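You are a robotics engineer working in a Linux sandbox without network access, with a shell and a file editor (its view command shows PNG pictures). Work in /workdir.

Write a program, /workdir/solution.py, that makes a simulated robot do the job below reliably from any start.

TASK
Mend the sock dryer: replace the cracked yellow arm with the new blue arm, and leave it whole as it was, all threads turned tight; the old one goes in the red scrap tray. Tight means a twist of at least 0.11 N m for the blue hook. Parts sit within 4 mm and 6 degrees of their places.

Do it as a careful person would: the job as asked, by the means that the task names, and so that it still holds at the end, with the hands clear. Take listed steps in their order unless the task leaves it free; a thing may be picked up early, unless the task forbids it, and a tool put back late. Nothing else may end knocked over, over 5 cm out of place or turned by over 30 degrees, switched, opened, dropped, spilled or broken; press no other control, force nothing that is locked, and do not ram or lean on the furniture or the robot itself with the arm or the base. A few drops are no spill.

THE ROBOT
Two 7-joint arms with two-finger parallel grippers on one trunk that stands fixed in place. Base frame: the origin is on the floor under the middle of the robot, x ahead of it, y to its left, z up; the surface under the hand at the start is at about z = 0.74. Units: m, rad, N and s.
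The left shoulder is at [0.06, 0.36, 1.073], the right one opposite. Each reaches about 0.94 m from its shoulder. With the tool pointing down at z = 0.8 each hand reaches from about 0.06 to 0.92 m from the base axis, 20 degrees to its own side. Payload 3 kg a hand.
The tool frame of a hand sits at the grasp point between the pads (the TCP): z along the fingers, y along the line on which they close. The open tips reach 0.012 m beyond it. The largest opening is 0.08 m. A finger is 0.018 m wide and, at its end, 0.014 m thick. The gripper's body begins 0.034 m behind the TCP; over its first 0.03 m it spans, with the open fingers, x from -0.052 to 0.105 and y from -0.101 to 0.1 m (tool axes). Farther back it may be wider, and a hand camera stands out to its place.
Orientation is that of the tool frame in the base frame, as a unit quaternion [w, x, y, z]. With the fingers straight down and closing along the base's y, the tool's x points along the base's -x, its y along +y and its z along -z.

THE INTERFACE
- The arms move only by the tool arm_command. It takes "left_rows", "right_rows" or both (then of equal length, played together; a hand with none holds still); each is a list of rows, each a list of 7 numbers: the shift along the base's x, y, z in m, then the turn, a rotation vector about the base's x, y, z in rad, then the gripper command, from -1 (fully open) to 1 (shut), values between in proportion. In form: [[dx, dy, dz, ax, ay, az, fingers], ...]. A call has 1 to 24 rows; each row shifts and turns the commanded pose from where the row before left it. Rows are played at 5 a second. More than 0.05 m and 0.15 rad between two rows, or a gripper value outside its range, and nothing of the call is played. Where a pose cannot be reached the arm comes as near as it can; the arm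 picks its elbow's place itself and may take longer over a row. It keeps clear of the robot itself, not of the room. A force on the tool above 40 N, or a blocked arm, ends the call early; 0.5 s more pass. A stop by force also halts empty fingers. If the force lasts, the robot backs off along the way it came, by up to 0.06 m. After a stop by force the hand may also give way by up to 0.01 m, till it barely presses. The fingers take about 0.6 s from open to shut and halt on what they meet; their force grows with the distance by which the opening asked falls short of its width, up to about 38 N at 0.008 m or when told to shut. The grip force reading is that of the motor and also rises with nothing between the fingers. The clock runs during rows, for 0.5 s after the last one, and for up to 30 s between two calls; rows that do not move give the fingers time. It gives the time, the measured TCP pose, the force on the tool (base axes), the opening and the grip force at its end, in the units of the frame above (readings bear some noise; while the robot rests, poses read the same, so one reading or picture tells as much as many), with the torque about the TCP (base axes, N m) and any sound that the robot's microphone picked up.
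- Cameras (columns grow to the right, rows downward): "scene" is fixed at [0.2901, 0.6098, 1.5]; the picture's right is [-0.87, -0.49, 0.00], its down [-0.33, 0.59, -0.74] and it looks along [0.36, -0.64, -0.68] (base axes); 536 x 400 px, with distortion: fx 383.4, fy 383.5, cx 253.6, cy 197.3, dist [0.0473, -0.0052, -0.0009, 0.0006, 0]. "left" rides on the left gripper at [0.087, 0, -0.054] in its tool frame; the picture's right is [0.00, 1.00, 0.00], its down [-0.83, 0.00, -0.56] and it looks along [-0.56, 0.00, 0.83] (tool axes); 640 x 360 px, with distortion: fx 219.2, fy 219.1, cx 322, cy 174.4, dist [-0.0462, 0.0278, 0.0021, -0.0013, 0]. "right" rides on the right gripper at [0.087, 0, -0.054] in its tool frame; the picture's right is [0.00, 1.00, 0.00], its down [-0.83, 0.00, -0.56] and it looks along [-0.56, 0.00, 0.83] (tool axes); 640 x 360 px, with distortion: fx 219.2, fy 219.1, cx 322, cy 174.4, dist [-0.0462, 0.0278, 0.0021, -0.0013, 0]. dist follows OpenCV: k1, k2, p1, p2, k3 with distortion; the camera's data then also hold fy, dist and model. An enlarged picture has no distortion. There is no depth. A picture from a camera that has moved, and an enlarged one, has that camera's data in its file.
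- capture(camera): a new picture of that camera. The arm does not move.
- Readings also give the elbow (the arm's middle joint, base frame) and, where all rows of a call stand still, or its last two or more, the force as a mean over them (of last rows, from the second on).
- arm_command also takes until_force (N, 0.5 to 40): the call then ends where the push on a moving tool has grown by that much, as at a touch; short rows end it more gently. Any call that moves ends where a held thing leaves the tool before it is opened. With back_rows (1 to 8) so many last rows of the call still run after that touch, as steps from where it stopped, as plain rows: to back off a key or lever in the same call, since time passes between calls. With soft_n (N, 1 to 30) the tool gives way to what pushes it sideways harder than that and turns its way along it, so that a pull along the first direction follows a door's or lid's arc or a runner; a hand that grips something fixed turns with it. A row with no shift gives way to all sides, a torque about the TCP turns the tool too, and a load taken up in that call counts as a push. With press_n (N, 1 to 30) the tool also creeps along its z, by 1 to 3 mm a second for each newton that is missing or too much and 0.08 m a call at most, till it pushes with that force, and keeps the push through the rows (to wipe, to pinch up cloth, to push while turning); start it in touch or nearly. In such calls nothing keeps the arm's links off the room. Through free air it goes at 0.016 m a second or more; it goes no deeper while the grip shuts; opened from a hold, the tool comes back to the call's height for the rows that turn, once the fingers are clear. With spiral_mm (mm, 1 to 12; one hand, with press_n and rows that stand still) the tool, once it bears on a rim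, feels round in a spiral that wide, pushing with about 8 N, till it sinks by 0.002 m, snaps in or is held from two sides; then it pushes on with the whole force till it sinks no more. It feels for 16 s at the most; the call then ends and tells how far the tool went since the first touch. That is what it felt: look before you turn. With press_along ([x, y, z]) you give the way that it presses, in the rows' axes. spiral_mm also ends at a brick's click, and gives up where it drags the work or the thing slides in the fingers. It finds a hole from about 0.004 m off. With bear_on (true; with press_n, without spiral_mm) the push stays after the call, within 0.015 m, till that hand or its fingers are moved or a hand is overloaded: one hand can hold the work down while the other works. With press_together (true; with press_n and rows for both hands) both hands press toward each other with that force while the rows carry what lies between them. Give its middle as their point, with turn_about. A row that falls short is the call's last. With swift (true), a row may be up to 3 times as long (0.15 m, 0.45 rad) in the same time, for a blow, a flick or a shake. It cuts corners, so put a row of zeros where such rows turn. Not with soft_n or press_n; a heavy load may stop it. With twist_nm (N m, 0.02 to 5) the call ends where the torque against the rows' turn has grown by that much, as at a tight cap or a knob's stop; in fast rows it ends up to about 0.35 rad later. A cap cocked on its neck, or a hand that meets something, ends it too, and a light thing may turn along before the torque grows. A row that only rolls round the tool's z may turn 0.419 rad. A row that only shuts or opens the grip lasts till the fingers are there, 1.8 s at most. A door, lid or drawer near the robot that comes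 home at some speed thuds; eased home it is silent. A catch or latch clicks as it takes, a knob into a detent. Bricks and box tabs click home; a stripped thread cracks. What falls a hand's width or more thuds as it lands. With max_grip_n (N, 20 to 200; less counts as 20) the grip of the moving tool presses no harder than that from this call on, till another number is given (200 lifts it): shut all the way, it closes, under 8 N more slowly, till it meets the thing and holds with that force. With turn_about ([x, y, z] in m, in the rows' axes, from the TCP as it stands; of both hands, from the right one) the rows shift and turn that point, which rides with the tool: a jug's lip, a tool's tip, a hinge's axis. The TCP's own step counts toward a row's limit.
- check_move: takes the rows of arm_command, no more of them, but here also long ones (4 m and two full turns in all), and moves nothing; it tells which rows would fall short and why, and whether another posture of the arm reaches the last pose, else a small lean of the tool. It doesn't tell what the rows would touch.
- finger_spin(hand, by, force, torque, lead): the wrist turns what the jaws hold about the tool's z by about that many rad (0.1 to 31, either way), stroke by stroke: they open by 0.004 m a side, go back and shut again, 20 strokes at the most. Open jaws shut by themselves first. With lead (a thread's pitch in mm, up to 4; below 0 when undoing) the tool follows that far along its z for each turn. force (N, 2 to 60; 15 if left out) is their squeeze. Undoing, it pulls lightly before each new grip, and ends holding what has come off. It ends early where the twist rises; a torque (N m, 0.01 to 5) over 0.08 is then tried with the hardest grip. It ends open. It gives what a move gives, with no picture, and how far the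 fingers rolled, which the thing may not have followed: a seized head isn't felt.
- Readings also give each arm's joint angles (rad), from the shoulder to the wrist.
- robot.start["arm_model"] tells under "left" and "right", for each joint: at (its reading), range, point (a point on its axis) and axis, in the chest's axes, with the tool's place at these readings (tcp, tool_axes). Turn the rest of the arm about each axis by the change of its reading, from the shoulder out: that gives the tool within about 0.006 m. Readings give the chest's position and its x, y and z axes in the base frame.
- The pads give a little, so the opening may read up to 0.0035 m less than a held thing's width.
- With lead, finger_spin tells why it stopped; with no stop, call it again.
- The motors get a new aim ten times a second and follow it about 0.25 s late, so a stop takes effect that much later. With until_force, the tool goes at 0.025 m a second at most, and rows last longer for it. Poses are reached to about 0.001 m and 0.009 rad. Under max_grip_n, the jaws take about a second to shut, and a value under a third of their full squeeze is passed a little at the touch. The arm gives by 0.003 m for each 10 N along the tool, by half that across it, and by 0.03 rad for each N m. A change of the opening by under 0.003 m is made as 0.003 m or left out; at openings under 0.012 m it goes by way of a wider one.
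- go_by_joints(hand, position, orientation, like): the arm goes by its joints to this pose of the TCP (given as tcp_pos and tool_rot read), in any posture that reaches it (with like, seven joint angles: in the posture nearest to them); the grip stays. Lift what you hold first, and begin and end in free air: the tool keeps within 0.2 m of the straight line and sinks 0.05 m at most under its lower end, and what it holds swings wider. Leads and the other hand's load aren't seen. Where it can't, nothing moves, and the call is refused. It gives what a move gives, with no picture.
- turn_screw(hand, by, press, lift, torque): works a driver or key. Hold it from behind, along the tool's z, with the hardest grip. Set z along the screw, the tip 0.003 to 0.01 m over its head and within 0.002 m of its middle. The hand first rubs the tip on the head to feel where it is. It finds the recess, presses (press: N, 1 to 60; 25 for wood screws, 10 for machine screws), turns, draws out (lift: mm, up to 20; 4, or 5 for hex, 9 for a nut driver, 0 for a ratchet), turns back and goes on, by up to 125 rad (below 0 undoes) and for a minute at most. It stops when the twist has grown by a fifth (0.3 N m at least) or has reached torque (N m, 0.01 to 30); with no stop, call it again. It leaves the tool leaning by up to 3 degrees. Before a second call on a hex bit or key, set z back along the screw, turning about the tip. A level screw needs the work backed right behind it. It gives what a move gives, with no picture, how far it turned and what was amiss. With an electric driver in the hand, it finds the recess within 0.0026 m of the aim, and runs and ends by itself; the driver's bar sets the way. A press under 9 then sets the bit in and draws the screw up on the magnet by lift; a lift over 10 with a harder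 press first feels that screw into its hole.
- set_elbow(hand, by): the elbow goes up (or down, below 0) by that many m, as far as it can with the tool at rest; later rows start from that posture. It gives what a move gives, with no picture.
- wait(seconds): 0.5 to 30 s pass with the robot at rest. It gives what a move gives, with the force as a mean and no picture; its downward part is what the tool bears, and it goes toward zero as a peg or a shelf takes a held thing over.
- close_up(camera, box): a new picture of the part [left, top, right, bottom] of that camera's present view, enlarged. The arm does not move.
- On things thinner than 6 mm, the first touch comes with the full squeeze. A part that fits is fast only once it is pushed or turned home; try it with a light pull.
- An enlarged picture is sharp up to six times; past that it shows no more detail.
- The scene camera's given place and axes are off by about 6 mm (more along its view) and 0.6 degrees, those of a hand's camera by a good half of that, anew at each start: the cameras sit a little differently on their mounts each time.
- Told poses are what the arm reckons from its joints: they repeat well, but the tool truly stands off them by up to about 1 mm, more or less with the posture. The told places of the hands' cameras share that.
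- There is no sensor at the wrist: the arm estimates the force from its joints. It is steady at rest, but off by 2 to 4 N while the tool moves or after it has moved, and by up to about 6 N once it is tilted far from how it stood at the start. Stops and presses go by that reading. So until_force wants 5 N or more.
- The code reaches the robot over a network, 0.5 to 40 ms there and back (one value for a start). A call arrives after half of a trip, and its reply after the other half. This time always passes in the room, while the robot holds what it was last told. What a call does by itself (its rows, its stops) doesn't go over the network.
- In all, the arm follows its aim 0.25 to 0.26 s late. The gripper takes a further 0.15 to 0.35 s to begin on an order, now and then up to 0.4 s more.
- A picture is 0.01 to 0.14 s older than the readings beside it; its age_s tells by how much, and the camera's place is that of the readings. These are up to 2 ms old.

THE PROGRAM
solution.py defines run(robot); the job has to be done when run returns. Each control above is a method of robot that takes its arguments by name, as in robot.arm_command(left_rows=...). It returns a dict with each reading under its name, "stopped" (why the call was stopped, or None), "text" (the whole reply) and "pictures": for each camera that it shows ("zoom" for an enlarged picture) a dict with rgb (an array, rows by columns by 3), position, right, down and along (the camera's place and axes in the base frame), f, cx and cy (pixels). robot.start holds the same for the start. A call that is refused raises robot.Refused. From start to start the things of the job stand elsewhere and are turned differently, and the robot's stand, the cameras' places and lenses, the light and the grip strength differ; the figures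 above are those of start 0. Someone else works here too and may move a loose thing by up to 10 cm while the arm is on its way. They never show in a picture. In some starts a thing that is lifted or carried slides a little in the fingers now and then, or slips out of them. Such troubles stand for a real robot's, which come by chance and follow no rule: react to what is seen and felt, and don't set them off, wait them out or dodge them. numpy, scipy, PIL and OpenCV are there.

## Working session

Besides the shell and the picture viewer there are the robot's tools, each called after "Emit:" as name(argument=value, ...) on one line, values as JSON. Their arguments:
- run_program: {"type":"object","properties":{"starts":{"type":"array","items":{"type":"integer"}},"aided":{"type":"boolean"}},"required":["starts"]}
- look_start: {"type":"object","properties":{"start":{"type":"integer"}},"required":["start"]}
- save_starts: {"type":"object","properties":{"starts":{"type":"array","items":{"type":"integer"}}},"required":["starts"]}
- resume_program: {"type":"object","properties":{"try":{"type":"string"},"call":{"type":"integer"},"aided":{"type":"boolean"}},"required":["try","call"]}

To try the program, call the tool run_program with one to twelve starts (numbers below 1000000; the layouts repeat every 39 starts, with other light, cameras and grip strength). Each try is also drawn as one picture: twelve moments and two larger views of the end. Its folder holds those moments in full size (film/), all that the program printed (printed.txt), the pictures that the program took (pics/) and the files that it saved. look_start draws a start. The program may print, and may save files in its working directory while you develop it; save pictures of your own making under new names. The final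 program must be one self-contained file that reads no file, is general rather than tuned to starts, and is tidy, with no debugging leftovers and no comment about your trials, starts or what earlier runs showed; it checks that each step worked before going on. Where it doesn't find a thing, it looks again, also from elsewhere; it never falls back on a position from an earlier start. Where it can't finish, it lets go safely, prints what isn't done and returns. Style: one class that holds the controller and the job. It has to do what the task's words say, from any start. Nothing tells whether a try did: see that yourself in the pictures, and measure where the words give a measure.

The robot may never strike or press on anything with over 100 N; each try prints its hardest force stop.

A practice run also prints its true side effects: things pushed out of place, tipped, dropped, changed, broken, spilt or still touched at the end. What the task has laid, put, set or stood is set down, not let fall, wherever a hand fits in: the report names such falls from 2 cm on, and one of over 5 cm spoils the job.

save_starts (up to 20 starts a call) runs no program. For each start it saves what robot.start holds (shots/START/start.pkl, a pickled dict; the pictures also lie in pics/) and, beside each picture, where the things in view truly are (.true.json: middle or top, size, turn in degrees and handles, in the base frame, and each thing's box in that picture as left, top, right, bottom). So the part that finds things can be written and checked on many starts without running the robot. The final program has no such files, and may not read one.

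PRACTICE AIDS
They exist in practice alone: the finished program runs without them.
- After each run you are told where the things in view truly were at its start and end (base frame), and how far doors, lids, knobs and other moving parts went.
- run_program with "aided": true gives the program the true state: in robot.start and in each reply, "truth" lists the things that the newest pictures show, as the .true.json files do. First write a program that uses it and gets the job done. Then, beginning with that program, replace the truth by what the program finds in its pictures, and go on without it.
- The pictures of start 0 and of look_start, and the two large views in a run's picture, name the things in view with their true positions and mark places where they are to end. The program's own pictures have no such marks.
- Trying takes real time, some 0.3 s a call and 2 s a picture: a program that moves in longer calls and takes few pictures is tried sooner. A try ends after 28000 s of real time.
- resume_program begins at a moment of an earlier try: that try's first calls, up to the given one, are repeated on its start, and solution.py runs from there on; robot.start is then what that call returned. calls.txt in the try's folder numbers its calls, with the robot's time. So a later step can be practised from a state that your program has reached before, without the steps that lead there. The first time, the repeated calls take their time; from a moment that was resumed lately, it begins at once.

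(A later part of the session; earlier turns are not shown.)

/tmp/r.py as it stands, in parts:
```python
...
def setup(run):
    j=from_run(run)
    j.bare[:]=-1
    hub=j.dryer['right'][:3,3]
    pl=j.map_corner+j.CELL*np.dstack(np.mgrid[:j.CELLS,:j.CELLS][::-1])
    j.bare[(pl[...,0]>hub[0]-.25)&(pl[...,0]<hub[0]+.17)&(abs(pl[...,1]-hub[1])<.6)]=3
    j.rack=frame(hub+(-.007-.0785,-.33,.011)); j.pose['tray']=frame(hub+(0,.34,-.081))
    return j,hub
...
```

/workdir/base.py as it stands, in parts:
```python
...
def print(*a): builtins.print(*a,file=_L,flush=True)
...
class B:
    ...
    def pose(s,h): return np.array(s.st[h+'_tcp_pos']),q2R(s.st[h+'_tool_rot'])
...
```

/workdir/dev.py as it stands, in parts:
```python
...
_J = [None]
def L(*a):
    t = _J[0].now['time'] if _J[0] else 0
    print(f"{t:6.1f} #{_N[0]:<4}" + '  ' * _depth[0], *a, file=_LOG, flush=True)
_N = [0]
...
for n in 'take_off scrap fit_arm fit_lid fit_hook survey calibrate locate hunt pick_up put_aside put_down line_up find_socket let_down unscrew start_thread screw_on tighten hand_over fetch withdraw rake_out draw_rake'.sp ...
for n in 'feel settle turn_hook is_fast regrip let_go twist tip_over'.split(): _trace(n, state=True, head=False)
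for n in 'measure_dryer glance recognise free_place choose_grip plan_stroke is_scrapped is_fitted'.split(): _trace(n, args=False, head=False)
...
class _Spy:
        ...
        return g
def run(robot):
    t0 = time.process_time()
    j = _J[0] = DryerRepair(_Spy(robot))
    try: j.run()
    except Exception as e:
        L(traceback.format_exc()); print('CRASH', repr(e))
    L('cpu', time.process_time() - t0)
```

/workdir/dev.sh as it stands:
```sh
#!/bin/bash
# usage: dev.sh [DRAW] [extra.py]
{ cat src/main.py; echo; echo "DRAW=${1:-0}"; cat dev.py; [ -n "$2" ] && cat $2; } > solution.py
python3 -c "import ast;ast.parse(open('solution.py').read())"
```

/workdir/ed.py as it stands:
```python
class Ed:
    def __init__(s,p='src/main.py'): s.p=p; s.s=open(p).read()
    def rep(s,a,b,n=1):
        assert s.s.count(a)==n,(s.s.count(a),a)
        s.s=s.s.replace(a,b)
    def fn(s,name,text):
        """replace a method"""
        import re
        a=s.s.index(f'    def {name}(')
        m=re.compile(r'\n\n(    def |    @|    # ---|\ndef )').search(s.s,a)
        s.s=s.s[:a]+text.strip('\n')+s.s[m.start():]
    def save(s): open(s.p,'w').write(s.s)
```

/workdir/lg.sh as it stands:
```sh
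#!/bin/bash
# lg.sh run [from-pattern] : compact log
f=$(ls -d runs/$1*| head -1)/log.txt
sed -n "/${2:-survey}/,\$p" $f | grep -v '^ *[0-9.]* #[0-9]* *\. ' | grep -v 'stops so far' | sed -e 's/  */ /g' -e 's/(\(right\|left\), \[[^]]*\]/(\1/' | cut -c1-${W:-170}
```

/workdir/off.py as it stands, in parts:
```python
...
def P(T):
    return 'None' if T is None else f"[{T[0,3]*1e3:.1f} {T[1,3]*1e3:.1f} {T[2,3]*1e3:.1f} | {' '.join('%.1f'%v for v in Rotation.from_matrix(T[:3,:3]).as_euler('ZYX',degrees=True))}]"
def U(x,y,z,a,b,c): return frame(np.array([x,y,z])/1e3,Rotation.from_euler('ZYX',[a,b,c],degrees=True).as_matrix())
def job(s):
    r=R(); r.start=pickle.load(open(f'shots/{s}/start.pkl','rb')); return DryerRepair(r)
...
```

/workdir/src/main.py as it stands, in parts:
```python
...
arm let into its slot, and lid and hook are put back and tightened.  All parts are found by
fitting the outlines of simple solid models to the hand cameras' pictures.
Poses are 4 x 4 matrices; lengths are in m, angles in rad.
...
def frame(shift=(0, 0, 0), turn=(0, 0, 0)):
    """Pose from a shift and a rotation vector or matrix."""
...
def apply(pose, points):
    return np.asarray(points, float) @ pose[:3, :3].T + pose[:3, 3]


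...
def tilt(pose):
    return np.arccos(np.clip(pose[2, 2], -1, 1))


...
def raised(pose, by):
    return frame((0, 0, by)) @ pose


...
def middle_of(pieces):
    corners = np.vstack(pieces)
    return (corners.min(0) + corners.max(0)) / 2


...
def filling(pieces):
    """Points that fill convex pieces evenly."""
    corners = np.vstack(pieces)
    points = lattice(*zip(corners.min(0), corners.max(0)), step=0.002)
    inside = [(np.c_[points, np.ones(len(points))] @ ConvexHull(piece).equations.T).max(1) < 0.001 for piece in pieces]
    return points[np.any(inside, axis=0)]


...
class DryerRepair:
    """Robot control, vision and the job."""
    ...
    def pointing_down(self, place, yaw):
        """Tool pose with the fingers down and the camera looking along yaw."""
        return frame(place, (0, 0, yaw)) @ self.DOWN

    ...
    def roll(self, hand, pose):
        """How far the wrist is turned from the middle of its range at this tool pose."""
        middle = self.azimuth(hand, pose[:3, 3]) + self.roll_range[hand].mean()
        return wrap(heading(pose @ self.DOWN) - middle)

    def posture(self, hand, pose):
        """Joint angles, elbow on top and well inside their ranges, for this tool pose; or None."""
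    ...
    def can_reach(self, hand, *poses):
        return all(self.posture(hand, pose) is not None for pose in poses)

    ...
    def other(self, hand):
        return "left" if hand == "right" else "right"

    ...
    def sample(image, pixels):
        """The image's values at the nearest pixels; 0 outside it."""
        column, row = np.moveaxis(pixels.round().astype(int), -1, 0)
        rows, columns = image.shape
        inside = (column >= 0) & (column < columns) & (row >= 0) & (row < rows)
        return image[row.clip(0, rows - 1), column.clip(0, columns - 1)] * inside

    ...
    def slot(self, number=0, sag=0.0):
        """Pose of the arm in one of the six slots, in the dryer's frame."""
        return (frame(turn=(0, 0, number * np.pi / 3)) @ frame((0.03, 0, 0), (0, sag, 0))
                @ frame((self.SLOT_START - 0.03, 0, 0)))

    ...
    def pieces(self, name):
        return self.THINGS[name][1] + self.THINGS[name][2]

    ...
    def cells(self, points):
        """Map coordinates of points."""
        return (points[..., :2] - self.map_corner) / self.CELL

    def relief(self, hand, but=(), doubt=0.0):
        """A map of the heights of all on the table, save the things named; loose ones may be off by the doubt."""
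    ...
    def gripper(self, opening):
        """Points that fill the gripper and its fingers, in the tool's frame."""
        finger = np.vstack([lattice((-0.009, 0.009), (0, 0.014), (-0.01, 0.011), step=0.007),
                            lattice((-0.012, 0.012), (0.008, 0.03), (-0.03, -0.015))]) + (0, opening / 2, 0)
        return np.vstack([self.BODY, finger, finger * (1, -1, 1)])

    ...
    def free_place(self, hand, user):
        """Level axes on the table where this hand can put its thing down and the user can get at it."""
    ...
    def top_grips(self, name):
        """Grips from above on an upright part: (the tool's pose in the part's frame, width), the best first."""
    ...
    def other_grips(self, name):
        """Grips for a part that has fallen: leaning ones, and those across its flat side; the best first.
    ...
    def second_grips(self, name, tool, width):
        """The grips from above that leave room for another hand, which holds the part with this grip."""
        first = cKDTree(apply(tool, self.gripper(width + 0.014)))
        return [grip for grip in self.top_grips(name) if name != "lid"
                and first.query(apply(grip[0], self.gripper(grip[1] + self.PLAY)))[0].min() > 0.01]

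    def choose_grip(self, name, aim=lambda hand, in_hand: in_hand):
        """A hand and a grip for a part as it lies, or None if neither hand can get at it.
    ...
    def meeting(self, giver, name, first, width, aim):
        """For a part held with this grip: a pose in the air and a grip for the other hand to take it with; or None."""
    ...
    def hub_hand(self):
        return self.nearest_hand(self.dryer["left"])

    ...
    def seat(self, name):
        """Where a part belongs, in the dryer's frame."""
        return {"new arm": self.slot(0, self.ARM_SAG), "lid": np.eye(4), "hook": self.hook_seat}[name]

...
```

```bash
cd /workdir && cat >> dev.py <<'EOF'
_top = [0, -1]
_bring0 = DryerRepair.bring
def _save(j):
    pickle.dump(dict({k: v for k, v in j.__dict__.items() if k not in ('robot', 'now', 'play')}, _step=_top[1], _start=j.robot.start), open(f'state_{_N[0]}.pkl', 'wb'))
def _bring1(self, *a):
    if _top[0] == 0:
        _top[1] += 1
        if _top[1] < getattr(self, '_first', 0): return
        _save(self)
    _top[0] += 1
    try: return _bring0(self, *a)
    finally: _top[0] -= 1
DryerRepair.bring = _bring1
_locate0 = DryerRepair.locate
def _locate1(self, hand, name):
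    if name in self.lost: _save(self)
    return _locate0(self, hand, name)
DryerRepair.locate = _locate1
EOF
sed -i 's/ turn_hook is_fast regrip let_go twist tip_over/ turn_hook is_fast regrip let_go twist tip_over turn_over/' dev.py
cat > res.sh <<'EOF'
#!/bin/bash
# res.sh DRAW run call [extra.py] : resume build from runs/RUN/state_CALL.pkl
python - "$2" "$3" > /tmp/res_extra.py <<'PY'
import sys,pickle,base64,zlib,numpy as np
s=pickle.load(open(f'runs/{sys.argv[1]}/state_{sys.argv[2]}.pkl','rb'))
for p in s['_start']['pictures'].values(): p['rgb']=np.full_like(p['rgb'],100)
print('import base64,zlib\n_S=pickle.loads(zlib.decompress(base64.b64decode(%r)))'%base64.b64encode(zlib.compress(pickle.dumps(s))))
print('''
def run(robot):
    now = robot.start; spy = _Spy(robot); spy.start = _S.pop('_start'); _N[0] = %s
    j = _J[0] = DryerRepair(spy); j._first = _S.pop('_step'); j.__dict__.update(_S); j.now = now
    DryerRepair.survey = DryerRepair.calibrate = lambda *a: None
    try: j.run()
    except Exception as e:
        L(traceback.format_exc()); print('CRASH', repr(e))
'''%sys.argv[2])
PY
[ -n "$4" ] && cat $4 >> /tmp/res_extra.py
./dev.sh $1 /tmp/res_extra.py
EOF
chmod +x res.sh; cat > /tmp/mk.py <<'EOF'
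import sys; sys.path.insert(0,'/tmp')
from r import *
j,hub=setup('035_start15')
j.pose['old arm']=U(755,190,750,173,0,90); j.pose['hook']=U(621,-226,740,100,0,0); j.pose['lid']=U(637.3,-321.9,757.8,-6,0,180); j.pose['new arm']=j.dryer['right']@j.slot(0,j.ARM_SAG)
j.tight=False; j.hook_seat=frame((0,0,.018),(0,0,np.radians(-60))); j.thread=j.undone=8*np.pi
j.jaws={'left':-1.,'right':-1.}
pickle.dump(dict({k:v for k,v in j.__dict__.items() if k not in('robot','now')},_step=4,_start=j.robot.start),open('runs/035_start15/state_214.pkl','wb'))
EOF
./py /tmp/mk.py; grep -n 'examine\|undone' runs/035_start15/log.txt | head -2 | cut -c1-150
cat > /tmp/x.py <<'EOF'
DryerRepair.fit_hook = lambda self, name: (_ for _ in ()).throw(LookupError('stop'))
EOF
./res.sh 0 035_start15 214 /tmp/x.py
```

```text
23:  35.4 #31         < examine() = ([679.7 -150.5 838.4 | 89.9 0.0 0.0], 0.9608) 
102: 252.0 #148        < examine() = ([665.2 -141.2 821.3 | 150.1 1.5 -0.1], 0.8466) 
```

Emit:
resume_program(try="035_start15", call=214, aided=true)

```text
start 15: the program ran to its end; ended at 415 s after 57 calls; force stops 0; side effects: none; picture: runs/037_start15/film.png
truly, at the start (base frame, m): blue arm middle [0.68, -0.245, 0.785], turned -90.0 degrees; blue arm middle [0.762, -0.197, 0.785], turned -30.0 degrees; blue arm middle [0.762, -0.103, 0.785], turned 30.0 degrees; blue arm middle [0.68, -0.056, 0.785], turned 90.0 degrees; blue arm middle [0.673, -0.48, 0.797], turned 0.0 degrees; blue arm middle [0.598, -0.197, 0.785], turned -150.0 degrees; hub lid middle [0.68, -0.15, 0.83], turned -90.0 degrees; blue hook middle [0.68, -0.15, 0.882], turned -90.0 degrees; cracked yellow arm middle [0.598, -0.103, 0.785], turned 150.0 degrees; scrap tray top [0.68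, 0.19, 0.744], turned -90.0 degrees
truly, at the end (base frame, m): blue arm middle [0.68, -0.245, 0.784], turned -90.0 degrees; blue arm middle [0.762, -0.197, 0.784], turned -30.0 degrees; blue arm middle [0.762, -0.103, 0.784], turned 30.0 degrees; blue arm middle [0.68, -0.056, 0.784], turned 90.0 degrees; blue arm middle [0.598, -0.103, 0.785], turned 150.0 degrees; blue arm middle [0.598, -0.197, 0.784], turned -150.0 degrees; hub lid middle [0.572, -0.386, 0.749], turned 138.0 degrees; blue hook middle [0.621, -0.226, 0.783], turned -72.0 degrees; cracked yellow arm middle [0.677, 0.165, 0.749], turned 173.0 degrees; scrap tray top [0.68, 0.19, 0.744], turned -90.0 degrees; leaflet middle [0.979, -0.229, 0.873], turned -90.0 degrees
Trouble: the right hand cannot reach [ 0.589 -0.337  0.863].
Trouble: the right hand cannot reach [ 0.588 -0.338  0.861].
Trouble: the right hand cannot reach [ 0.589 -0.338  0.862].
Trouble: the right hand cannot reach [ 0.589 -0.337  0.862].
Trouble: the right hand cannot reach [ 0.589 -0.338  0.861].
Trouble: the right hand cannot reach [ 0.589 -0.338  0.861].
Trouble: the right hand cannot reach [ 0.588 -0.338  0.862].
Giving up: too much went wrong with the lid. Not done: put the lid back, screw the hook tight.
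Trouble in taking the right hand clear: the right hand cannot reach [ 0.588 -0.338  0.862].
Trouble in taking the right hand clear: the lid slipped out of the right hand.
Trouble in taking the right hand clear: the right hand cannot reach [ 0.565 -0.337  0.99 ].
```

```bash
cd /workdir && W=190 ./lg.sh 037 locate | head -30; W=190 ./lg.sh 037 withdraw | head; cat > /tmp/k.py <<'EOF'
from off import *
j=job(15); m=j.robot.start['arm_model']['right']; print(np.array(m['range']))
EOF
./py /tmp/k.py
```

```text
 350.6 #214 > locate(right, lid)
 350.6 #215 TRUTH blue arm [0.68, -0.245, 0.784] -90.0 2
 350.6 #215 TRUTH blue arm [0.762, -0.197, 0.784] -30.0 1
 350.6 #215 TRUTH blue arm [0.762, -0.103, 0.784] 30.0 1
 350.6 #215 TRUTH blue arm [0.68, -0.056, 0.784] 90.0 1
 350.6 #215 TRUTH blue arm [0.598, -0.103, 0.785] 150.0 1
 350.6 #215 TRUTH blue arm [0.598, -0.197, 0.784] -150.0 1
 350.6 #215 TRUTH hub lid [0.637, -0.321, 0.749] -119.0 180
 350.6 #215 TRUTH blue hook [0.621, -0.226, 0.783] -72.0 0
 350.6 #215 TRUTH cracked yellow arm [0.677, 0.165, 0.749] 173.0 90
 350.6 #215 TRUTH leaflet [0.979, -0.229, 0.873] -90.0 0
 350.6 #215 < glance() = ([637.0 -321.5 757.5 | -6.0 0.2 180.0], 1.0000) 
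 350.6 #215 < is_fitted() = False 
 350.6 #215 > fit_lid(lid)
 350.6 #215 > fetch(lid, f, right)
 350.6 #215 < choose_grip() = (right, ([21.7 -12.5 1.0 | 150.0 34.4 0.0], 0.0740)) 
 350.6 #215 > pick_up(right, lid, ([21.7 -12.5 1.0 | 150.0 34.4 0.0], 0.0740))
 358.0 #219 < examine() = ([636.8 -321.3 758.2 | 176.3 -0.2 -180.0], 0.9942) 
 358.7 #220 < settle(right) = None tcp [599.3 -340.1 781.8 | -153.9 34.1 -0.3] F[0.1, -0.2, -1.6] M[0.14, -0.22, 0.2] op 0.0799
 361.2 #221 < feel(right) = 0.0009 tcp [614.3 -332.2 758.1 | -153.9 34.1 -0.3] F[-1.4, 0.6, -1.5] M[0.17, -0.25, 0.09] op 0.0799
 365.6 #224 < feel(right, 15) = 0.0007 tcp [614.7 -331.6 772.8 | -153.9 34.1 -0.3] F[-0.2, -0.6, -1.6] M[0.19, -0.1, 0.06] op 0.0751
 365.6 #224 > hand_over(right, f)
 365.6 #225 TRUTH blue arm [0.68, -0.245, 0.784] -90.0 1
 365.6 #225 TRUTH hub lid [0.637, -0.321, 0.764] -118.0 180
 365.6 #225 < examine() = ([637.1 -321.3 772.7 | 176.2 0.3 179.7], 0.9873) 
 365.6 #225 grip change(tool frame) [-0.6 0.6 0.2 | 0.0 0.6 -0.2] now [637.1 -321.3 772.7 | 176.2 0.3 179.7]
 365.6 #225 < hand_over = False 
 365.6 #225 > put_aside(right, right)
 365.6 #225 < free_place() = [563.1 -381.8 739.7 | -120.0 0.0 0.0] 
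 365.6 #226 TEXT ['right hand out of reach, approached as far as the arm can: row 17 (row 17: joint 5, 6 at its end (1 is at the shoulder); short by 0.002 m and 0.07 rad)']
 399.8 #261 > withdraw()
 399.8 #261 > put_aside(right, right)
 399.8 #261 < free_place() = [563.1 -381.8 739.7 | -120.0 0.0 0.0] 
 399.8 #262 TEXT ['right hand out of reach, approached as far as the arm can: row 1 (row 1: joint 5, 6 at its end (1 is at the shoulder); short by 0.007 m and 0.0 rad)']
 400.5 #263 TEXT ['right hand out of reach, approached as far as the arm can: row 2 (row 2: joint 5, 6 at its end (1 is at the shoulder); short by 0.004 m and 0.07 rad)']
 401.5 #264 TEXT ['right hand out of reach, approached as far as the arm can: row 2 (row 2: joint 5, 6 at its end (1 is at the shoulder); short by 0.004 m and 0.07 rad)']
 402.4 #265 TEXT ['right hand out of reach, approached as far as the arm can: row 2 (row 2: joint 5, 6 at its end (1 is at the shoulder); short by 0.004 m and 0.07 rad)']
 403.3 #265 ! put_aside RuntimeError('the right hand cannot reach [ 0.588 -0.338 0.862]')
 408.6 #267 STOP stopped in row 7 (right hand): the held thing left the tool; the commanded pose is now the
 410.4 #268 STOP stopped in row 5 (right hand): the force on the tool changed by as much as was asked; the 
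[[-2.8623  2.8623]
 [-1.7279  1.7279]
 [-2.8623  2.8623]
 [ 0.1047  3.0369]
 [-2.8623  2.8623]
 [-0.576   3.1241]
 [-3.6477  2.0769]]
```

View /workdir/runs/037_start15/film.png

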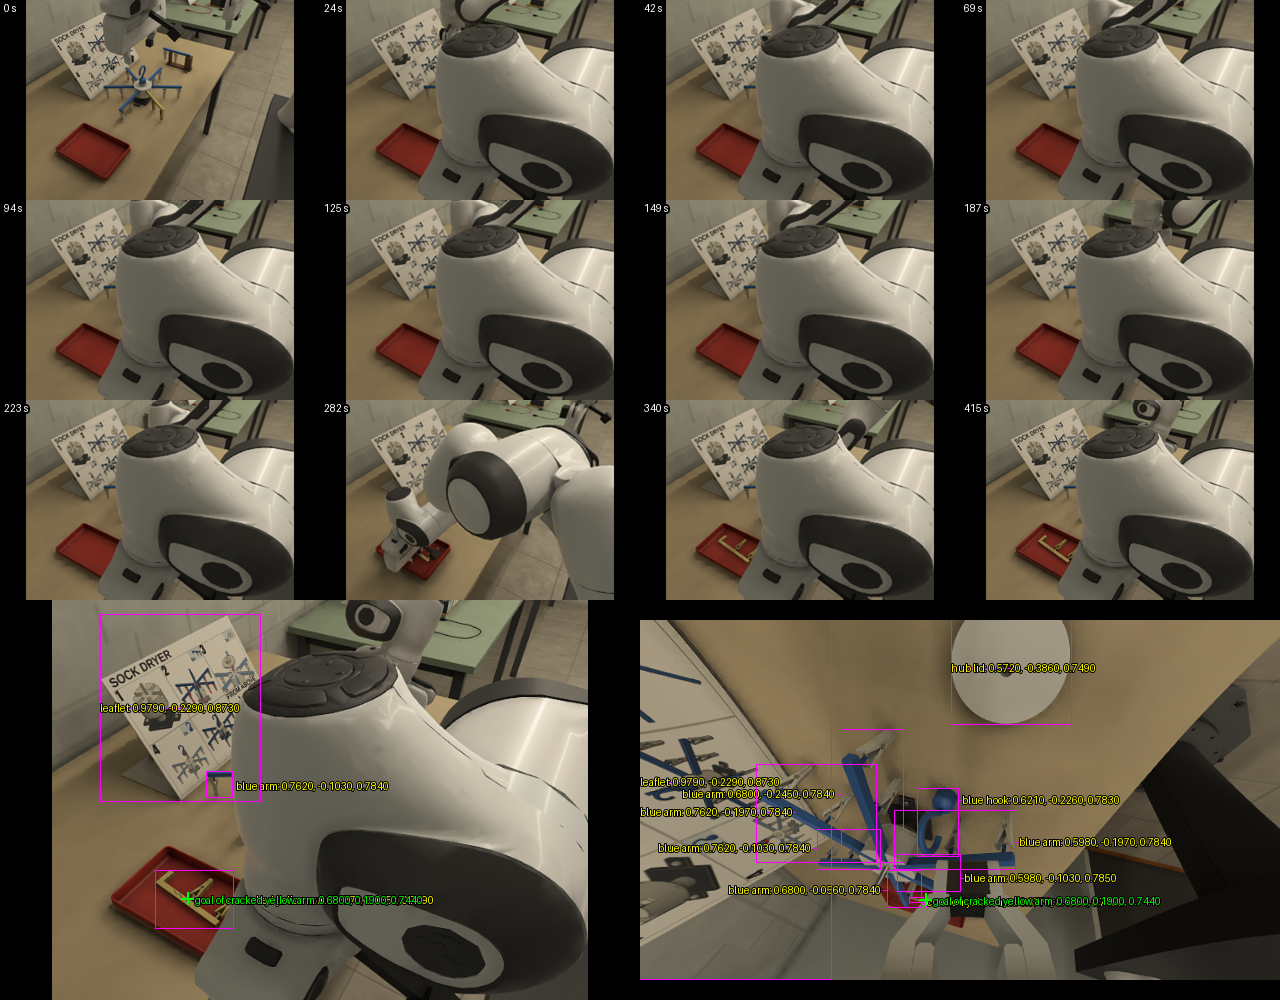

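```bash
cd /workdir && cat > /tmp/k.py <<'EOF'
from off import *
j=job(15)
g=frame(turn=(0,0,0))@frame((-0.025,0,0.001),(0,0.6,0))
rest=j.rest('lid',inv(g))[0]
for yaw in range(-180,180,30):
    T=U(563.1,-381.8,739.7,yaw,0,0)@rest@inv(inv(g))
    print(yaw,round(j.roll('right',T),2),j.posture('right',T),j.posture('right',raised(T,.06)))
for x in (.42,.5,.6,.7,.8):
    print(x,j.posture('right',j.pointing_down((x,-.36,.76),0)),j.posture('right',j.pointing_down((x,-.36,1.0),0)))
EOF
./py /tmp/k.py; cat runs/03[2-5]*/log.txt | grep -c 'out of reach'; cat runs/03[2-5]*/log.txt | grep 'out of reach' | grep -o 'joint [0-9, ]* at its end' | sort | uniq -c
```

```text
-180 -0.75 None None
-150 -0.27 [ 0.0235  0.4645  0.      2.2299  2.0953  0.3643 -2.5213] [ 0.0406  0.3092  0.      2.3007  1.905   0.3225 -2.3036]
-120 0.22 [-0.0397  0.4431  0.      2.2796  1.5052  0.6085 -2.4601] [-0.0442  0.2848  0.      2.342   1.3672  0.6233 -2.2961]
-90 0.72 [-0.1014  0.4621  0.      2.233   1.0251  0.8477 -2.5318] [-0.1133  0.3141  0.      2.275   0.944   0.9112 -2.4212]
-60 1.26 [-0.1197  0.5053  0.      2.1336  0.6296  1.0647 -2.6855] [-0.1295  0.3706  0.      2.158   0.5922  1.1587 -2.6199]
-30 1.82 [-0.0918  0.5472  0.      2.0396  0.2908  1.2218 -2.905 ] [-0.0967  0.4216  0.      2.0541  0.2781  1.3292 -2.8753]
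0 2.4 [-0.0379  0.5622  0.      2.0059 -0.0257  1.2731 -3.1633] [-0.0374  0.4396  0.      2.0173 -0.0248  1.3843 -3.1659]
30 2.99 [ 0.0136  0.5417  0.      2.0519 -0.3441  1.2024 -3.4179] [ 0.0194  0.415   0.      2.0676 -0.3283  1.3084 -3.4531]
60 -2.74 None None
90 -2.21 None None
120 -1.71 None None
150 -1.22 None None
0.42 [ 0.0007  0.3144  0.      2.7925 -0.0007  0.0345  0.001 ] [ 0.0009 -0.4881  0.      2.7573 -0.0001  0.8722  0.0006]
0.5 [ 0.0008  0.4096  0.      2.5507 -0.0002  0.1811  0.0005] [ 0.0008 -0.2261  0.      2.5205 -0.0001  0.847   0.0005]
0.6 [ 0.0007  0.5614  0.      2.216  -0.      0.364   0.0004] [ 0.0007  0.0578  0.      2.1905 -0.0001  0.8929  0.0004]
0.7 [0.0007 0.7536 0.     1.8219 0.     0.566  0.0003] [ 0.0007  0.3413  0.      1.7948 -0.      1.0054  0.0003]
0.8 [0.0006 1.0269 0.     1.2861 0.0001 0.8283 0.0002] [0.0006 0.6799 0.     1.256  0.     1.2049 0.0002]
0
```

```bash
cd /workdir && cat > /tmp/e.py <<'EOF'
from ed import Ed
e=Ed()
e.rep("return angles if inside.all() and angles[3] > 0.6 else None","return angles if inside.all() and angles[3] > 0.6 and angles[5] > 0.6 * abs(angles[4]) else None")
e.rep('"""Joint angles, elbow on top and well inside their ranges, for this tool pose; or None."""','"""Joint angles for this tool pose, well inside their ranges and with elbow and wrist bent; or None."""')
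e.save()
EOF
./py /tmp/e.py; cat > /tmp/c.py <<'EOF'
import sys; sys.path.insert(0,'/tmp')
from r import *
def trial(a):
    run,name,seed=a
    j,hub=setup(run); rng=np.random.default_rng(seed)
    j.pose['old arm']=frame(hub+(.07,.33,-.072),(0,0,np.pi))@frame(turn=(np.pi/2,0,0))
    j.pose['hook']=frame(hub+(-.155,-.215,-.081)); j.pose['lid']=frame(hub+(-.157,.18,-.081))
    if name!='new arm': j.pose['new arm']=j.dryer['right']@j.slot(0,j.ARM_SAG)
    if name=='hook': j.pose['lid']=j.dryer['right']
    j.hook_seat=frame((0,0,.018),(0,0,np.radians(-60)))
    corners=np.vstack(j.pieces(name)); rel=j.relief('right',[name])
    for _ in range(500):
        roll={'lid':np.pi,'hook':rng.choice([1.74,-1.74])}.get(name,rng.choice([1,-1])*np.pi/2)
        T=frame(turn=(0,0,rng.uniform(0,6.3)))@frame(turn=(roll,0,0))
        c=apply(T,corners); r=rng.uniform(.19,.3); an=np.radians(rng.uniform(100,280))
        T=frame(np.r_[hub[:2]+r*np.array([np.cos(an),np.sin(an)])-middle_of([c])[:2],j.table-c[:,2].min()])@T
        pts=apply(T,filling(j.pieces(name)))
        if j.sample(rel,j.cells(pts)).max()<j.table+.001 and pts[:,0].min()>hub[0]-.25: break
    j.pose[name]=T; seat=j.seat(name)
    def aim(hand,in_hand):
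        tool=j.dryer[hand]@seat@inv(in_hand)
        return tool if tilt(tool@j.DOWN)<.35 and j.can_reach(hand,tool,raised(tool,.06)) else None
    t0=time.process_time(); ch=j.choose_grip(name,aim)
    if not ch: return name,'none'
    if name=='lid':
        j.pose.pop(name); j.held={ch[0]:(name,inv(ch[1][0]))}; j.width[ch[0]]=.075
        j.travel=lambda *a:None; j.look=lambda *a:None; j.note_table=lambda *a:None
        try: j.free_place(ch[0],j.hub_hand()); return name,'ok'
        except RuntimeError: return name,'noplace'
    m=j.meeting(ch[0],name,*ch[1],aim)
    return name,('nomeet' if not m else 'direct' if aim(j.other(ch[0]),inv(m[1][0])) is not None else 'relay')
if __name__=='__main__':
    cv2.setNumThreads(1)
    from collections import Counter
    jobs=[(['032_start0','032_start15','032_start13'][k%3],nm,k) for nm in ('lid','hook','new arm') for k in range(36)]
    with Pool(4) as p: print(sorted(Counter(p.map(trial,jobs)).items()))
EOF
time ./py /tmp/c.py; sed -i 's/ and angles\[5\] > 0.6 \* abs(angles\[4\]) else/ and angles[5] > -0.6 * abs(angles[4]) - 9 else/' src/main.py; ./py /tmp/c.py;  sed -i 's/angles\[5\] > -0.6 \* abs(angles\[4\]) - 9 else/angles[5] > 0.6 * abs(angles[4]) else/' src/main.py; grep -n 'angles\[5\]' src/main.py
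```

```text
[(('hook', 'direct'), 14), (('hook', 'nomeet'), 14), (('hook', 'none'), 7), (('hook', 'relay'), 1), (('lid', 'none'), 17), (('lid', 'noplace'), 2), (('lid', 'ok'), 17), (('new arm', 'nomeet'), 19), (('new arm', 'none'), 17)]
[(('hook', 'direct'), 14), (('hook', 'nomeet'), 15), (('hook', 'none'), 6), (('hook', 'relay'), 1), (('lid', 'none'), 12), (('lid', 'ok'), 24), (('new arm', 'nomeet'), 19), (('new arm', 'none'), 17)]
225:                return angles if inside.all() and angles[3] > 0.6 and angles[5] > 0.6 * abs(angles[4]) else None
real	0m56.496s
user	1m50.885s
sys	0m0.975s
```

```bash
cd /workdir && sed -i "s/    if not ch: return name,'none'/    d=f'{run[4:]} {name} at {((j.centred(name,T)[:2,3]-hub[:2])*1e3).round()} yaw {np.degrees(np.arctan2(*T[1::-1,0 if name!=\"hook\" else 2])):.0f} roll {roll:.1f} try {_}'\n    if not ch: print(d,'none'); return name,'none'/; s/^    return name,('nomeet'/    if not m: print(d,'nomeet',ch[0],P(ch[1][0]))\n&/" /tmp/c.py && sed -i "s/for nm in ('lid','hook','new arm') for k in range(36)/for nm in sys.argv[1].split(',') for k in range(int(sys.argv[2]))/" /tmp/c.py && ./py /tmp/c.py 'hook,new arm' 18 | sort
```

```text
[(('hook', 'direct'), 8), (('hook', 'nomeet'), 8), (('hook', 'none'), 2), (('new arm', 'nomeet'), 8), (('new arm', 'none'), 10)]
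start0 hook at [ -59. -186.] yaw 134 roll -1.7 try 2 none
start0 hook at [-143.  158.] yaw 72 roll -1.7 try 0 nomeet left [-21.0 -7.0 59.3 | -90.0 -90.0 0.0]
start0 hook at [-45. 192.] yaw -173 roll -1.7 try 0 nomeet left [21.0 -7.0 59.3 | -90.0 -90.0 0.0]
start0 new arm at [ -50. -201.] yaw -165 roll -1.6 try 6 none
start0 new arm at [ -84. -273.] yaw -8 roll 1.6 try 2 nomeet right [144.0 7.0 -55.0 | 90.0 -90.0 0.0]
start0 new arm at [ -91. -182.] yaw 117 roll 1.6 try 10 none
start0 new arm at [-155. -261.] yaw -60 roll 1.6 try 3 none
start0 new arm at [-179.  -83.] yaw 72 roll 1.6 try 15 nomeet right [79.5 7.0 -55.0 | -90.0 90.0 0.0]
start0 new arm at [-185.   45.] yaw -75 roll -1.6 try 18 nomeet right [144.0 -7.0 -55.0 | 90.0 90.0 0.0]
start13 hook at [ -68. -257.] yaw 40 roll 1.7 try 0 nomeet right [21.0 7.0 59.3 | -90.0 90.0 0.0]
start13 hook at [-108.  163.] yaw -115 roll 1.7 try 1 nomeet left [-21.0 6.7 57.2 | -90.0 72.8 -0.0]
start13 hook at [-73. 196.] yaw 173 roll 1.7 try 1 nomeet left [-21.0 6.7 57.2 | -90.0 72.8 -0.0]
start13 hook at [-75. 221.] yaw -132 roll -1.7 try 1 none
start13 new arm at [ -33. -205.] yaw -46 roll -1.6 try 6 nomeet right [79.5 -7.0 -55.0 | 90.0 90.0 0.0]
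start13 new arm at [ -55. -178.] yaw 107 roll 1.6 try 21 none
start13 new arm at [ -80. -195.] yaw 66 roll 1.6 try 10 none
start13 new arm at [-106. -179.] yaw 99 roll -1.6 try 3 none
start13 new arm at [-109. -197.] yaw 112 roll -1.6 try 20 none
start13 new arm at [-220. -165.] yaw 85 roll -1.6 try 8 nomeet right [110.0 -7.0 -6.0 | 180.0 0.0 90.0]
start15 hook at [ -90. -202.] yaw 85 roll -1.7 try 2 nomeet right [0.0 0.0 9.0 | -90.0 72.8 180.0]
start15 hook at [-191.   58.] yaw -115 roll -1.7 try 0 nomeet left [21.0 -7.0 59.3 | 90.0 90.0 0.0]
start15 hook at [-212.  177.] yaw 54 roll -1.7 try 0 nomeet left [-21.0 -7.0 59.3 | -90.0 -90.0 0.0]
start15 new arm at [  10. -230.] yaw 178 roll 1.6 try 6 nomeet right [6.0 7.0 -27.0 | -90.0 90.0 0.0]
start15 new arm at [ -22. -258.] yaw -177 roll -1.6 try 21 nomeet right [6.0 -7.0 -27.0 | 90.0 90.0 0.0]
start15 new arm at [ -80. -177.] yaw -45 roll 1.6 try 1 none
start15 new arm at [ -93. -252.] yaw 49 roll -1.6 try 1 none
start15 new arm at [-182. -121.] yaw 102 roll -1.6 try 16 none
start15 new arm at [-205.  -58.] yaw 83 roll -1.6 try 19 nomeet right [6.0 -7.0 -27.0 | 90.0 90.0 0.0]
multiprocessing/pool.py:48: UserWarning: Gimbal lock detected. Setting third angle to zero since it is not possible to uniquely determine all angles.
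  return list(map(*args))
multiprocessing/pool.py:48: UserWarning: Gimbal lock detected. Setting third angle to zero since it is not possible to uniquely determine all angles.
  return list(map(*args))
multiprocessing/pool.py:48: UserWarning: Gimbal lock detected. Setting third angle to zero since it is not possible to uniquely determine all angles.
  return list(map(*args))
multiprocessing/pool.py:48: UserWarning: Gimbal lock detected. Setting third angle to zero since it is not possible to uniquely determine all angles.
  return list(map(*args))
```

```bash
cd /workdir && cat > /tmp/d.py <<'EOF'
import sys,warnings; sys.path.insert(0,'/tmp'); warnings.simplefilter('ignore')
from r import *
j,hub=setup('032_start0')
j.pose['hook']=frame(hub+(-.155,-.215,-.081)); j.pose['lid']=frame(hub+(-.157,.18,-.081))
for name in ('new arm','hook'):
  gs=j.other_grips(name); n=len(gs)//15
  for k,g in enumerate(gs):
    if k//n not in (0,2) or inv(g[0])[2,1]<0: continue
    sg=j.second_grips(name,*g)
    print(name,P(g[0]),len(sg),[bool(j.meeting(h,name,*g,lambda h,i:1)) for h in j.SIDE] if sg else '')
EOF
./py /tmp/d.py
```

```text
new arm [79.5 0.0 -55.0 | -90.0 -90.0 0.0] 0 
new arm [79.5 0.0 -55.0 | 90.0 90.0 0.0] 0 
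new arm [144.0 0.0 -55.0 | -90.0 -90.0 0.0] 0 
new arm [144.0 0.0 -55.0 | 90.0 90.0 0.0] 0 
new arm [6.0 0.0 -27.0 | -90.0 -90.0 0.0] 0 
new arm [6.0 0.0 -27.0 | 90.0 90.0 0.0] 0 
new arm [45.0 0.0 -6.0 | 180.0 0.0 90.0] 0 
new arm [45.0 0.0 -6.0 | 0.0 0.0 -90.0] 0 
new arm [110.0 0.0 -6.0 | 180.0 0.0 90.0] 0 
new arm [110.0 0.0 -6.0 | 0.0 0.0 -90.0] 0 
new arm [79.5 -7.0 -55.0 | -90.0 -90.0 0.0] 0 
new arm [79.5 -7.0 -55.0 | 90.0 90.0 0.0] 0 
new arm [144.0 -7.0 -55.0 | -90.0 -90.0 0.0] 0 
new arm [144.0 -7.0 -55.0 | 90.0 90.0 0.0] 0 
new arm [6.0 -7.0 -27.0 | -90.0 -90.0 0.0] 0 
new arm [6.0 -7.0 -27.0 | 90.0 90.0 0.0] 0 
new arm [45.0 -7.0 -6.0 | 180.0 0.0 90.0] 0 
new arm [45.0 -7.0 -6.0 | 0.0 0.0 -90.0] 0 
new arm [110.0 -7.0 -6.0 | 180.0 0.0 90.0] 0 
new arm [110.0 -7.0 -6.0 | 0.0 0.0 -90.0] 0 
hook [0.0 0.0 9.0 | -90.0 -90.0 0.0] 0 
hook [0.0 0.0 9.0 | 90.0 90.0 0.0] 0 
hook [0.0 0.0 59.3 | -90.0 -90.0 0.0] 0 
hook [0.0 0.0 59.3 | 90.0 90.0 0.0] 0 
hook [0.0 0.0 59.3 | 180.0 -45.0 90.0] 0 
hook [0.0 0.0 59.3 | 0.0 45.0 -90.0] 0 
hook [21.0 0.0 59.3 | -90.0 -90.0 0.0] 0 
hook [21.0 0.0 59.3 | 90.0 90.0 0.0] 0 
hook [14.8 0.0 74.1 | 180.0 -45.0 90.0] 0 
hook [14.8 0.0 74.1 | 0.0 45.0 -90.0] 0 
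hook [0.0 0.0 80.3 | 180.0 0.0 90.0] 0 
hook [0.0 0.0 80.3 | 0.0 0.0 -90.0] 0 
hook [-14.8 0.0 74.1 | 180.0 45.0 90.0] 0 
hook [-14.8 0.0 74.1 | 0.0 -45.0 -90.0] 0 
hook [-21.0 0.0 59.3 | 90.0 90.0 0.0] 0 
hook [-21.0 0.0 59.3 | -90.0 -90.0 0.0] 0 
hook [0.0 -7.0 9.0 | -90.0 -90.0 0.0] 0 
hook [0.0 -7.0 9.0 | 90.0 90.0 0.0] 4 [True, True]
hook [0.0 -7.0 59.3 | -90.0 -90.0 0.0] 0 
hook [0.0 -7.0 59.3 | 90.0 90.0 0.0] 0 
hook [0.0 -7.0 59.3 | 180.0 -45.0 90.0] 0 
hook [0.0 -7.0 59.3 | 0.0 45.0 -90.0] 0 
hook [21.0 -7.0 59.3 | -90.0 -90.0 0.0] 0 
hook [21.0 -7.0 59.3 | 90.0 90.0 0.0] 0 
hook [14.8 -7.0 74.1 | 180.0 -45.0 90.0] 0 
hook [14.8 -7.0 74.1 | 0.0 45.0 -90.0] 0 
hook [0.0 -7.0 80.3 | 180.0 0.0 90.0] 0 
hook [0.0 -7.0 80.3 | 0.0 0.0 -90.0] 0 
hook [-14.8 -7.0 74.1 | 180.0 45.0 90.0] 0 
hook [-14.8 -7.0 74.1 | 0.0 -45.0 -90.0] 0 
hook [-21.0 -7.0 59.3 | 90.0 90.0 0.0] 0 
hook [-21.0 -7.0 59.3 | -90.0 -90.0 0.0] 0 
```

```bash
cd /workdir && cat > /tmp/d.py <<'EOF'
import sys,warnings; sys.path.insert(0,'/tmp'); warnings.simplefilter('ignore')
from r import *
j,hub=setup('032_start0')
for name in ('new arm','hook'):
  gs=j.other_grips(name); n=len(gs)//15
  for k,g in enumerate(gs):
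    if k//n%3!=2: continue
    first=cKDTree(apply(g[0],j.gripper(g[1]+.014)))
    d=[first.query(apply(t[0],j.gripper(t[1]+j.PLAY)))[0].min()*1e3 for t in j.top_grips(name)]
    if max(d)>6: print(name,'lean#',k//n//3,(g[0][:3,3]*1e3).round(),'x',g[0][:3,0].round(1),np.round(d))
EOF
./py /tmp/d.py; diff <(sed -n '/def second_grips/,/def choose/p' src/main_035.py) <(sed -n '/def second_grips/,/def choose/p' src/main.py)
```

```text
new arm lean# 0 [ 80.  -7. -55.] x [ 0.  0. -1.] [10. 10.]
new arm lean# 0 [ 80.   7. -55.] x [ 0.  0. -1.] [10. 10.]
new arm lean# 0 [144.  -7. -55.] x [0. 0. 1.] [10.  3.]
new arm lean# 0 [144.  -7. -55.] x [ 0.  0. -1.] [10. 10.]
new arm lean# 0 [144.   7. -55.] x [ 0.  0. -1.] [10. 10.]
new arm lean# 0 [144.   7. -55.] x [0. 0. 1.] [10.  3.]
new arm lean# 1 [ 80.  -7. -57.] x [ 0.   0.3 -1. ] [24. 24.]
new arm lean# 1 [ 80.   7. -57.] x [ 0.  -0.3 -1. ] [24. 24.]
new arm lean# 1 [144.  -7. -57.] x [ 0.   0.3 -1. ] [24. 24.]
new arm lean# 1 [144.   7. -57.] x [ 0.  -0.3 -1. ] [24. 24.]
new arm lean# 1 [  6.  -7. -29.] x [ 0.   0.3 -1. ] [11. 11.]
new arm lean# 1 [  6.   7. -29.] x [ 0.  -0.3 -1. ] [11. 11.]
new arm lean# 2 [144.  -7. -57.] x [ 0.  -0.3  1. ] [15.  2.]
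new arm lean# 2 [144.   7. -57.] x [0.  0.3 1. ] [15.  2.]
new arm lean# 2 [  6.  -7. -29.] x [ 0.  -0.3  1. ] [11. 11.]
new arm lean# 2 [  6.   7. -29.] x [0.  0.3 1. ] [11. 11.]
new arm lean# 3 [ 80.  -6. -59.] x [ 0.   0.6 -0.8] [31. 31.]
new arm lean# 3 [ 80.   6. -59.] x [ 0.  -0.6 -0.8] [31. 31.]
new arm lean# 3 [144.  -6. -59.] x [ 0.   0.6 -0.8] [37. 31.]
new arm lean# 3 [144.   6. -59.] x [ 0.  -0.6 -0.8] [37. 31.]
new arm lean# 3 [  6.  -6. -31.] x [ 0.   0.6 -0.8] [18. 18.]
new arm lean# 3 [  6.   6. -31.] x [ 0.  -0.6 -0.8] [18. 18.]
new arm lean# 3 [41. -6. -6.] x [-0.8  0.6  0. ] [ 1. 10.]
new arm lean# 3 [41.  6. -6.] x [-0.8 -0.6  0. ] [ 1. 10.]
new arm lean# 4 [ 80.  -6. -59.] x [ 0.  -0.6  0.8] [16. 16.]
new arm lean# 4 [ 80.   6. -59.] x [0.  0.6 0.8] [16. 16.]
new arm lean# 4 [144.  -6. -59.] x [ 0.  -0.6  0.8] [22. 16.]
new arm lean# 4 [144.   6. -59.] x [0.  0.6 0.8] [22. 16.]
new arm lean# 4 [  6.  -6. -31.] x [ 0.  -0.6  0.8] [18. 18.]
new arm lean# 4 [  6.   6. -31.] x [0.  0.6 0.8] [18. 18.]
new arm lean# 4 [41. -6. -6.] x [ 0.8 -0.6 -0. ] [1. 7.]
new arm lean# 4 [41.  6. -6.] x [ 0.8  0.6 -0. ] [1. 7.]
hook lean# 0 [ 0. -7.  9.] x [ 0.  0. -1.] [14. 14. 14. 14.]
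hook lean# 0 [0. 7. 9.] x [ 0.  0. -1.] [14. 14. 14. 14.]
hook lean# 1 [ 0. -7.  7.] x [ 0.   0.3 -1. ] [32. 32. 32. 32.]
hook lean# 1 [0. 7. 7.] x [ 0.  -0.3 -1. ] [32. 32. 32. 32.]
hook lean# 1 [ 0. -7. 57.] x [ 0.   0.3 -1. ] [7. 7. 7. 7.]
hook lean# 1 [ 0.  7. 57.] x [ 0.  -0.3 -1. ] [7. 7. 7. 7.]
hook lean# 2 [ 0. -7.  7.] x [ 0.  -0.3  1. ] [7. 7. 7. 7.]
hook lean# 2 [0. 7. 7.] x [0.  0.3 1. ] [7. 7. 7. 7.]
hook lean# 3 [ 0. -6.  5.] x [ 0.   0.6 -0.8] [47. 47. 47. 47.]
hook lean# 3 [0. 6. 5.] x [ 0.  -0.6 -0.8] [47. 47. 47. 47.]
hook lean# 3 [ 0. -6. 55.] x [ 0.   0.6 -0.8] [12. 12. 12. 12.]
hook lean# 3 [ 0.  6. 55.] x [ 0.  -0.6 -0.8] [12. 12. 12. 12.]
hook lean# 4 [ 0. -6.  5.] x [ 0.  -0.6  0.8] [34. 34. 34. 34.]
hook lean# 4 [0. 6. 5.] x [0.  0.6 0.8] [34. 34. 34. 34.]
4,5c4,5
<         return [grip for grip in self.top_grips(name)
<                 if first.query(apply(grip[0], self.gripper(grip[1] + self.PLAY)))[0].min() > 0.01]
---
>         return [grip for grip in self.top_grips(name) if name != "lid"
>                 and first.query(apply(grip[0], self.gripper(grip[1] + self.PLAY)))[0].min() > 0.01]
```

```bash
cd /workdir && sed -i 's/self.gripper(grip\[1\] + self.PLAY)))\[0\].min() > 0.01\]/self.gripper(grip[1] + self.PLAY)))[0].min() > 0.008]/' src/main.py && sed -i "1a import warnings; warnings.simplefilter('ignore')" /tmp/c.py && ./py /tmp/c.py 'hook,new arm' 36 | grep -v ' none$' | sort; ./res.sh 0 035_start15 214 /tmp/x.py
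```

```text
[(('hook', 'direct'), 14), (('hook', 'nomeet'), 14), (('hook', 'none'), 7), (('hook', 'relay'), 1), (('new arm', 'direct'), 10), (('new arm', 'nomeet'), 9), (('new arm', 'none'), 17)]
start0 hook at [-114.  195.] yaw -137 roll 1.7 try 1 nomeet left [0.0 7.0 59.3 | -90.0 90.0 0.0]
start0 hook at [-143.  158.] yaw 72 roll -1.7 try 0 nomeet left [-21.0 -7.0 59.3 | -90.0 -90.0 0.0]
start0 hook at [-45. 192.] yaw -173 roll -1.7 try 0 nomeet left [21.0 -7.0 59.3 | -90.0 -90.0 0.0]
start0 hook at [-68. 206.] yaw 96 roll 1.7 try 2 nomeet left [21.0 7.0 59.3 | 90.0 -90.0 0.0]
start13 hook at [ -27. -240.] yaw -90 roll 1.7 try 1 nomeet right [0.0 7.0 59.3 | 90.0 -90.0 0.0]
start13 hook at [ -68. -257.] yaw 40 roll 1.7 try 0 nomeet right [21.0 7.0 59.3 | -90.0 90.0 0.0]
start13 hook at [-108.  163.] yaw -115 roll 1.7 try 1 nomeet left [-21.0 6.7 57.2 | -90.0 72.8 -0.0]
start13 hook at [-73. 196.] yaw 173 roll 1.7 try 1 nomeet left [-21.0 6.7 57.2 | -90.0 72.8 -0.0]
start13 new arm at [-220. -165.] yaw 85 roll -1.6 try 8 nomeet right [110.0 -7.0 -6.0 | 180.0 0.0 90.0]
start15 hook at [ -90. -202.] yaw 85 roll -1.7 try 2 nomeet right [0.0 0.0 9.0 | -90.0 72.8 180.0]
start15 hook at [-174. -133.] yaw -135 roll 1.7 try 0 nomeet left [-21.0 7.0 59.3 | 90.0 -90.0 0.0]
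start15 new arm at [-205.  -58.] yaw 83 roll -1.6 try 19 nomeet right [6.0 -7.0 -27.0 | 90.0 90.0 0.0]
```

Emit:
resume_program(try="035_start15", call=214, aided=true)

```text
start 15: the program ran to its end; ended at 391 s after 21 calls; force stops 1, the hardest at 54 N; side effects: none; picture: runs/038_start15/film.png
truly, at the start (base frame, m): blue arm middle [0.68, -0.245, 0.785], turned -90.0 degrees; blue arm middle [0.762, -0.197, 0.785], turned -30.0 degrees; blue arm middle [0.762, -0.103, 0.785], turned 30.0 degrees; blue arm middle [0.68, -0.056, 0.785], turned 90.0 degrees; blue arm middle [0.673, -0.48, 0.797], turned 0.0 degrees; blue arm middle [0.598, -0.197, 0.785], turned -150.0 degrees; hub lid middle [0.68, -0.15, 0.83], turned -90.0 degrees; blue hook middle [0.68, -0.15, 0.882], turned -90.0 degrees; cracked yellow arm middle [0.598, -0.103, 0.785], turned 150.0 degrees; scrap tray top [0.68, 0.19, 0.744], turned -90.0 degrees
truly, at the end (base frame, m): blue arm middle [0.68, -0.245, 0.784], turned -90.0 degrees; blue arm middle [0.762, -0.197, 0.784], turned -30.0 degrees; blue arm middle [0.762, -0.103, 0.784], turned 30.0 degrees; blue arm middle [0.68, -0.056, 0.784], turned 90.0 degrees; blue arm middle [0.598, -0.103, 0.785], turned 150.0 degrees; blue arm middle [0.598, -0.197, 0.784], turned -150.0 degrees; hub lid middle [0.637, -0.241, 0.752], turned -18.0 degrees; blue hook middle [0.649, -0.202, 0.783], turned 27.0 degrees; cracked yellow arm middle [0.677, 0.165, 0.749], turned 173.0 degrees; scrap tray top [0.68, 0.19, 0.744], turned -90.0 degrees
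Trouble: the lid slipped out of the right hand.
Giving up: neither hand can get at the lid. Not done: put the lid back, screw the hook tight.
```

```bash
cd /workdir && W=220 ./lg.sh 038 locate | grep -v 'TRUTH blue arm\|leaflet' | head -40; ls runs/038_start15/pics
```

```text
 350.6 #214 > locate(right, lid)
 350.6 #215 TRUTH hub lid [0.637, -0.321, 0.749] -119.0 180
 350.6 #215 TRUTH blue hook [0.621, -0.226, 0.783] -72.0 0
 350.6 #215 TRUTH cracked yellow arm [0.677, 0.165, 0.749] 173.0 90
 350.6 #215 < glance() = ([637.2 -321.6 757.5 | -5.8 0.2 180.0], 1.0000) 
 350.6 #215 < is_fitted() = False 
 350.6 #215 > fit_lid(lid)
 350.6 #215 > fetch(lid, f, right)
 350.6 #215 < choose_grip() = (right, ([-0.0 -25.0 1.0 | 90.0 34.4 -0.0], 0.0740)) 
 350.6 #215 > pick_up(right, lid, ([-0.0 -25.0 1.0 | 90.0 34.4 -0.0], 0.0740))
 356.9 #219 < examine() = ([636.8 -321.1 757.9 | 174.9 -0.2 -180.0], 0.9942) 
 357.7 #220 < settle(right) = None tcp [633.0 -363.1 781.9 | -94.8 34.3 0.1] F[-1.4, 0.0, -0.1] M[0.03, -0.07, 0.03] op 0.0799
 360.2 #221 < feel(right) = 0.0004 tcp [634.9 -345.8 757.1 | -94.8 34.3 0.1] F[-1.3, 0.2, -0.7] M[0.12, -0.11, 0.01] op 0.0799
 365.1 #224 < feel(right, 15) = 0.0005 tcp [634.8 -345.9 772.3 | -94.8 34.3 0.1] F[-1.0, -0.8, -1.4] M[0.09, -0.08, -0.01] op 0.0694
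 365.1 #224 > hand_over(right, f)
 365.1 #225 TRUTH hub lid [0.638, -0.32, 0.765] -115.0 178
 365.1 #225 < examine() = ([637.9 -319.7 774.2 | 175.0 0.3 -179.6], 0.9935) 
 365.1 #225 grip change(tool frame) [2.0 0.8 0.1 | -0.0 -0.3 -0.3] now [637.9 -319.7 774.2 | 175.0 0.3 -179.6]
 365.1 #225 < hand_over = False 
 365.1 #225 > put_aside(right, right)
 365.1 #225 < free_place() = [563.1 -381.8 739.7 | -30.0 0.0 0.0] 
 365.1 #226 STOP stopped in row 7 (right hand): the force on the tool passed its limit at 54 N (the reading
 367.0 #226 ! put_aside RuntimeError('the lid slipped out of the right hand')
 367.0 #226 ! fetch RuntimeError('the lid slipped out of the right hand')
 367.0 #226 ! fit_lid RuntimeError('the lid slipped out of the right hand')
 367.0 #226 > locate(right, lid)
 367.0 #226 > hunt(right, lid, [ 0.6334 -0.3196 0.8218])
 373.8 #230 TRUTH hub lid [0.637, -0.241, 0.752] -18.0 168
 373.8 #230 TRUTH blue hook [0.649, -0.202, 0.783] 27.0 0
 378.4 #234 < recognise() = ([636.2 -242.7 761.3 | 0.5 0.0 -179.5], 0.6315) 
 378.4 #234 < hunt = ([636.2 -242.7 761.3 | 0.5 0.0 -179.5], 0.6315) 
 378.4 #234 < is_fitted() = False 
 378.4 #234 > fit_lid(lid)
 378.4 #234 > fetch(lid, f, right)
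 378.4 #234 < choose_grip() = None 
 378.4 #234 > rake_out(lid)
 378.4 #234 < choose_grip() = (left, ([110.0 7.0 -6.0 | 0.0 0.0 90.0], 0.0120)) 
 378.4 #234 < plan_stroke() = None 
 378.4 #234 < plan_stroke() = None 
 378.4 #234 ! rake_out LookupError('neither hand can get at the lid')
251_right.json
251_right.png
252_right.json
252_right.png
256_zoom.json
256_zoom.png
262_zoom.json
262_zoom.png
268_right.json
268_right.png
270_right.json
270_right.png
272_right.json
272_right.png
```

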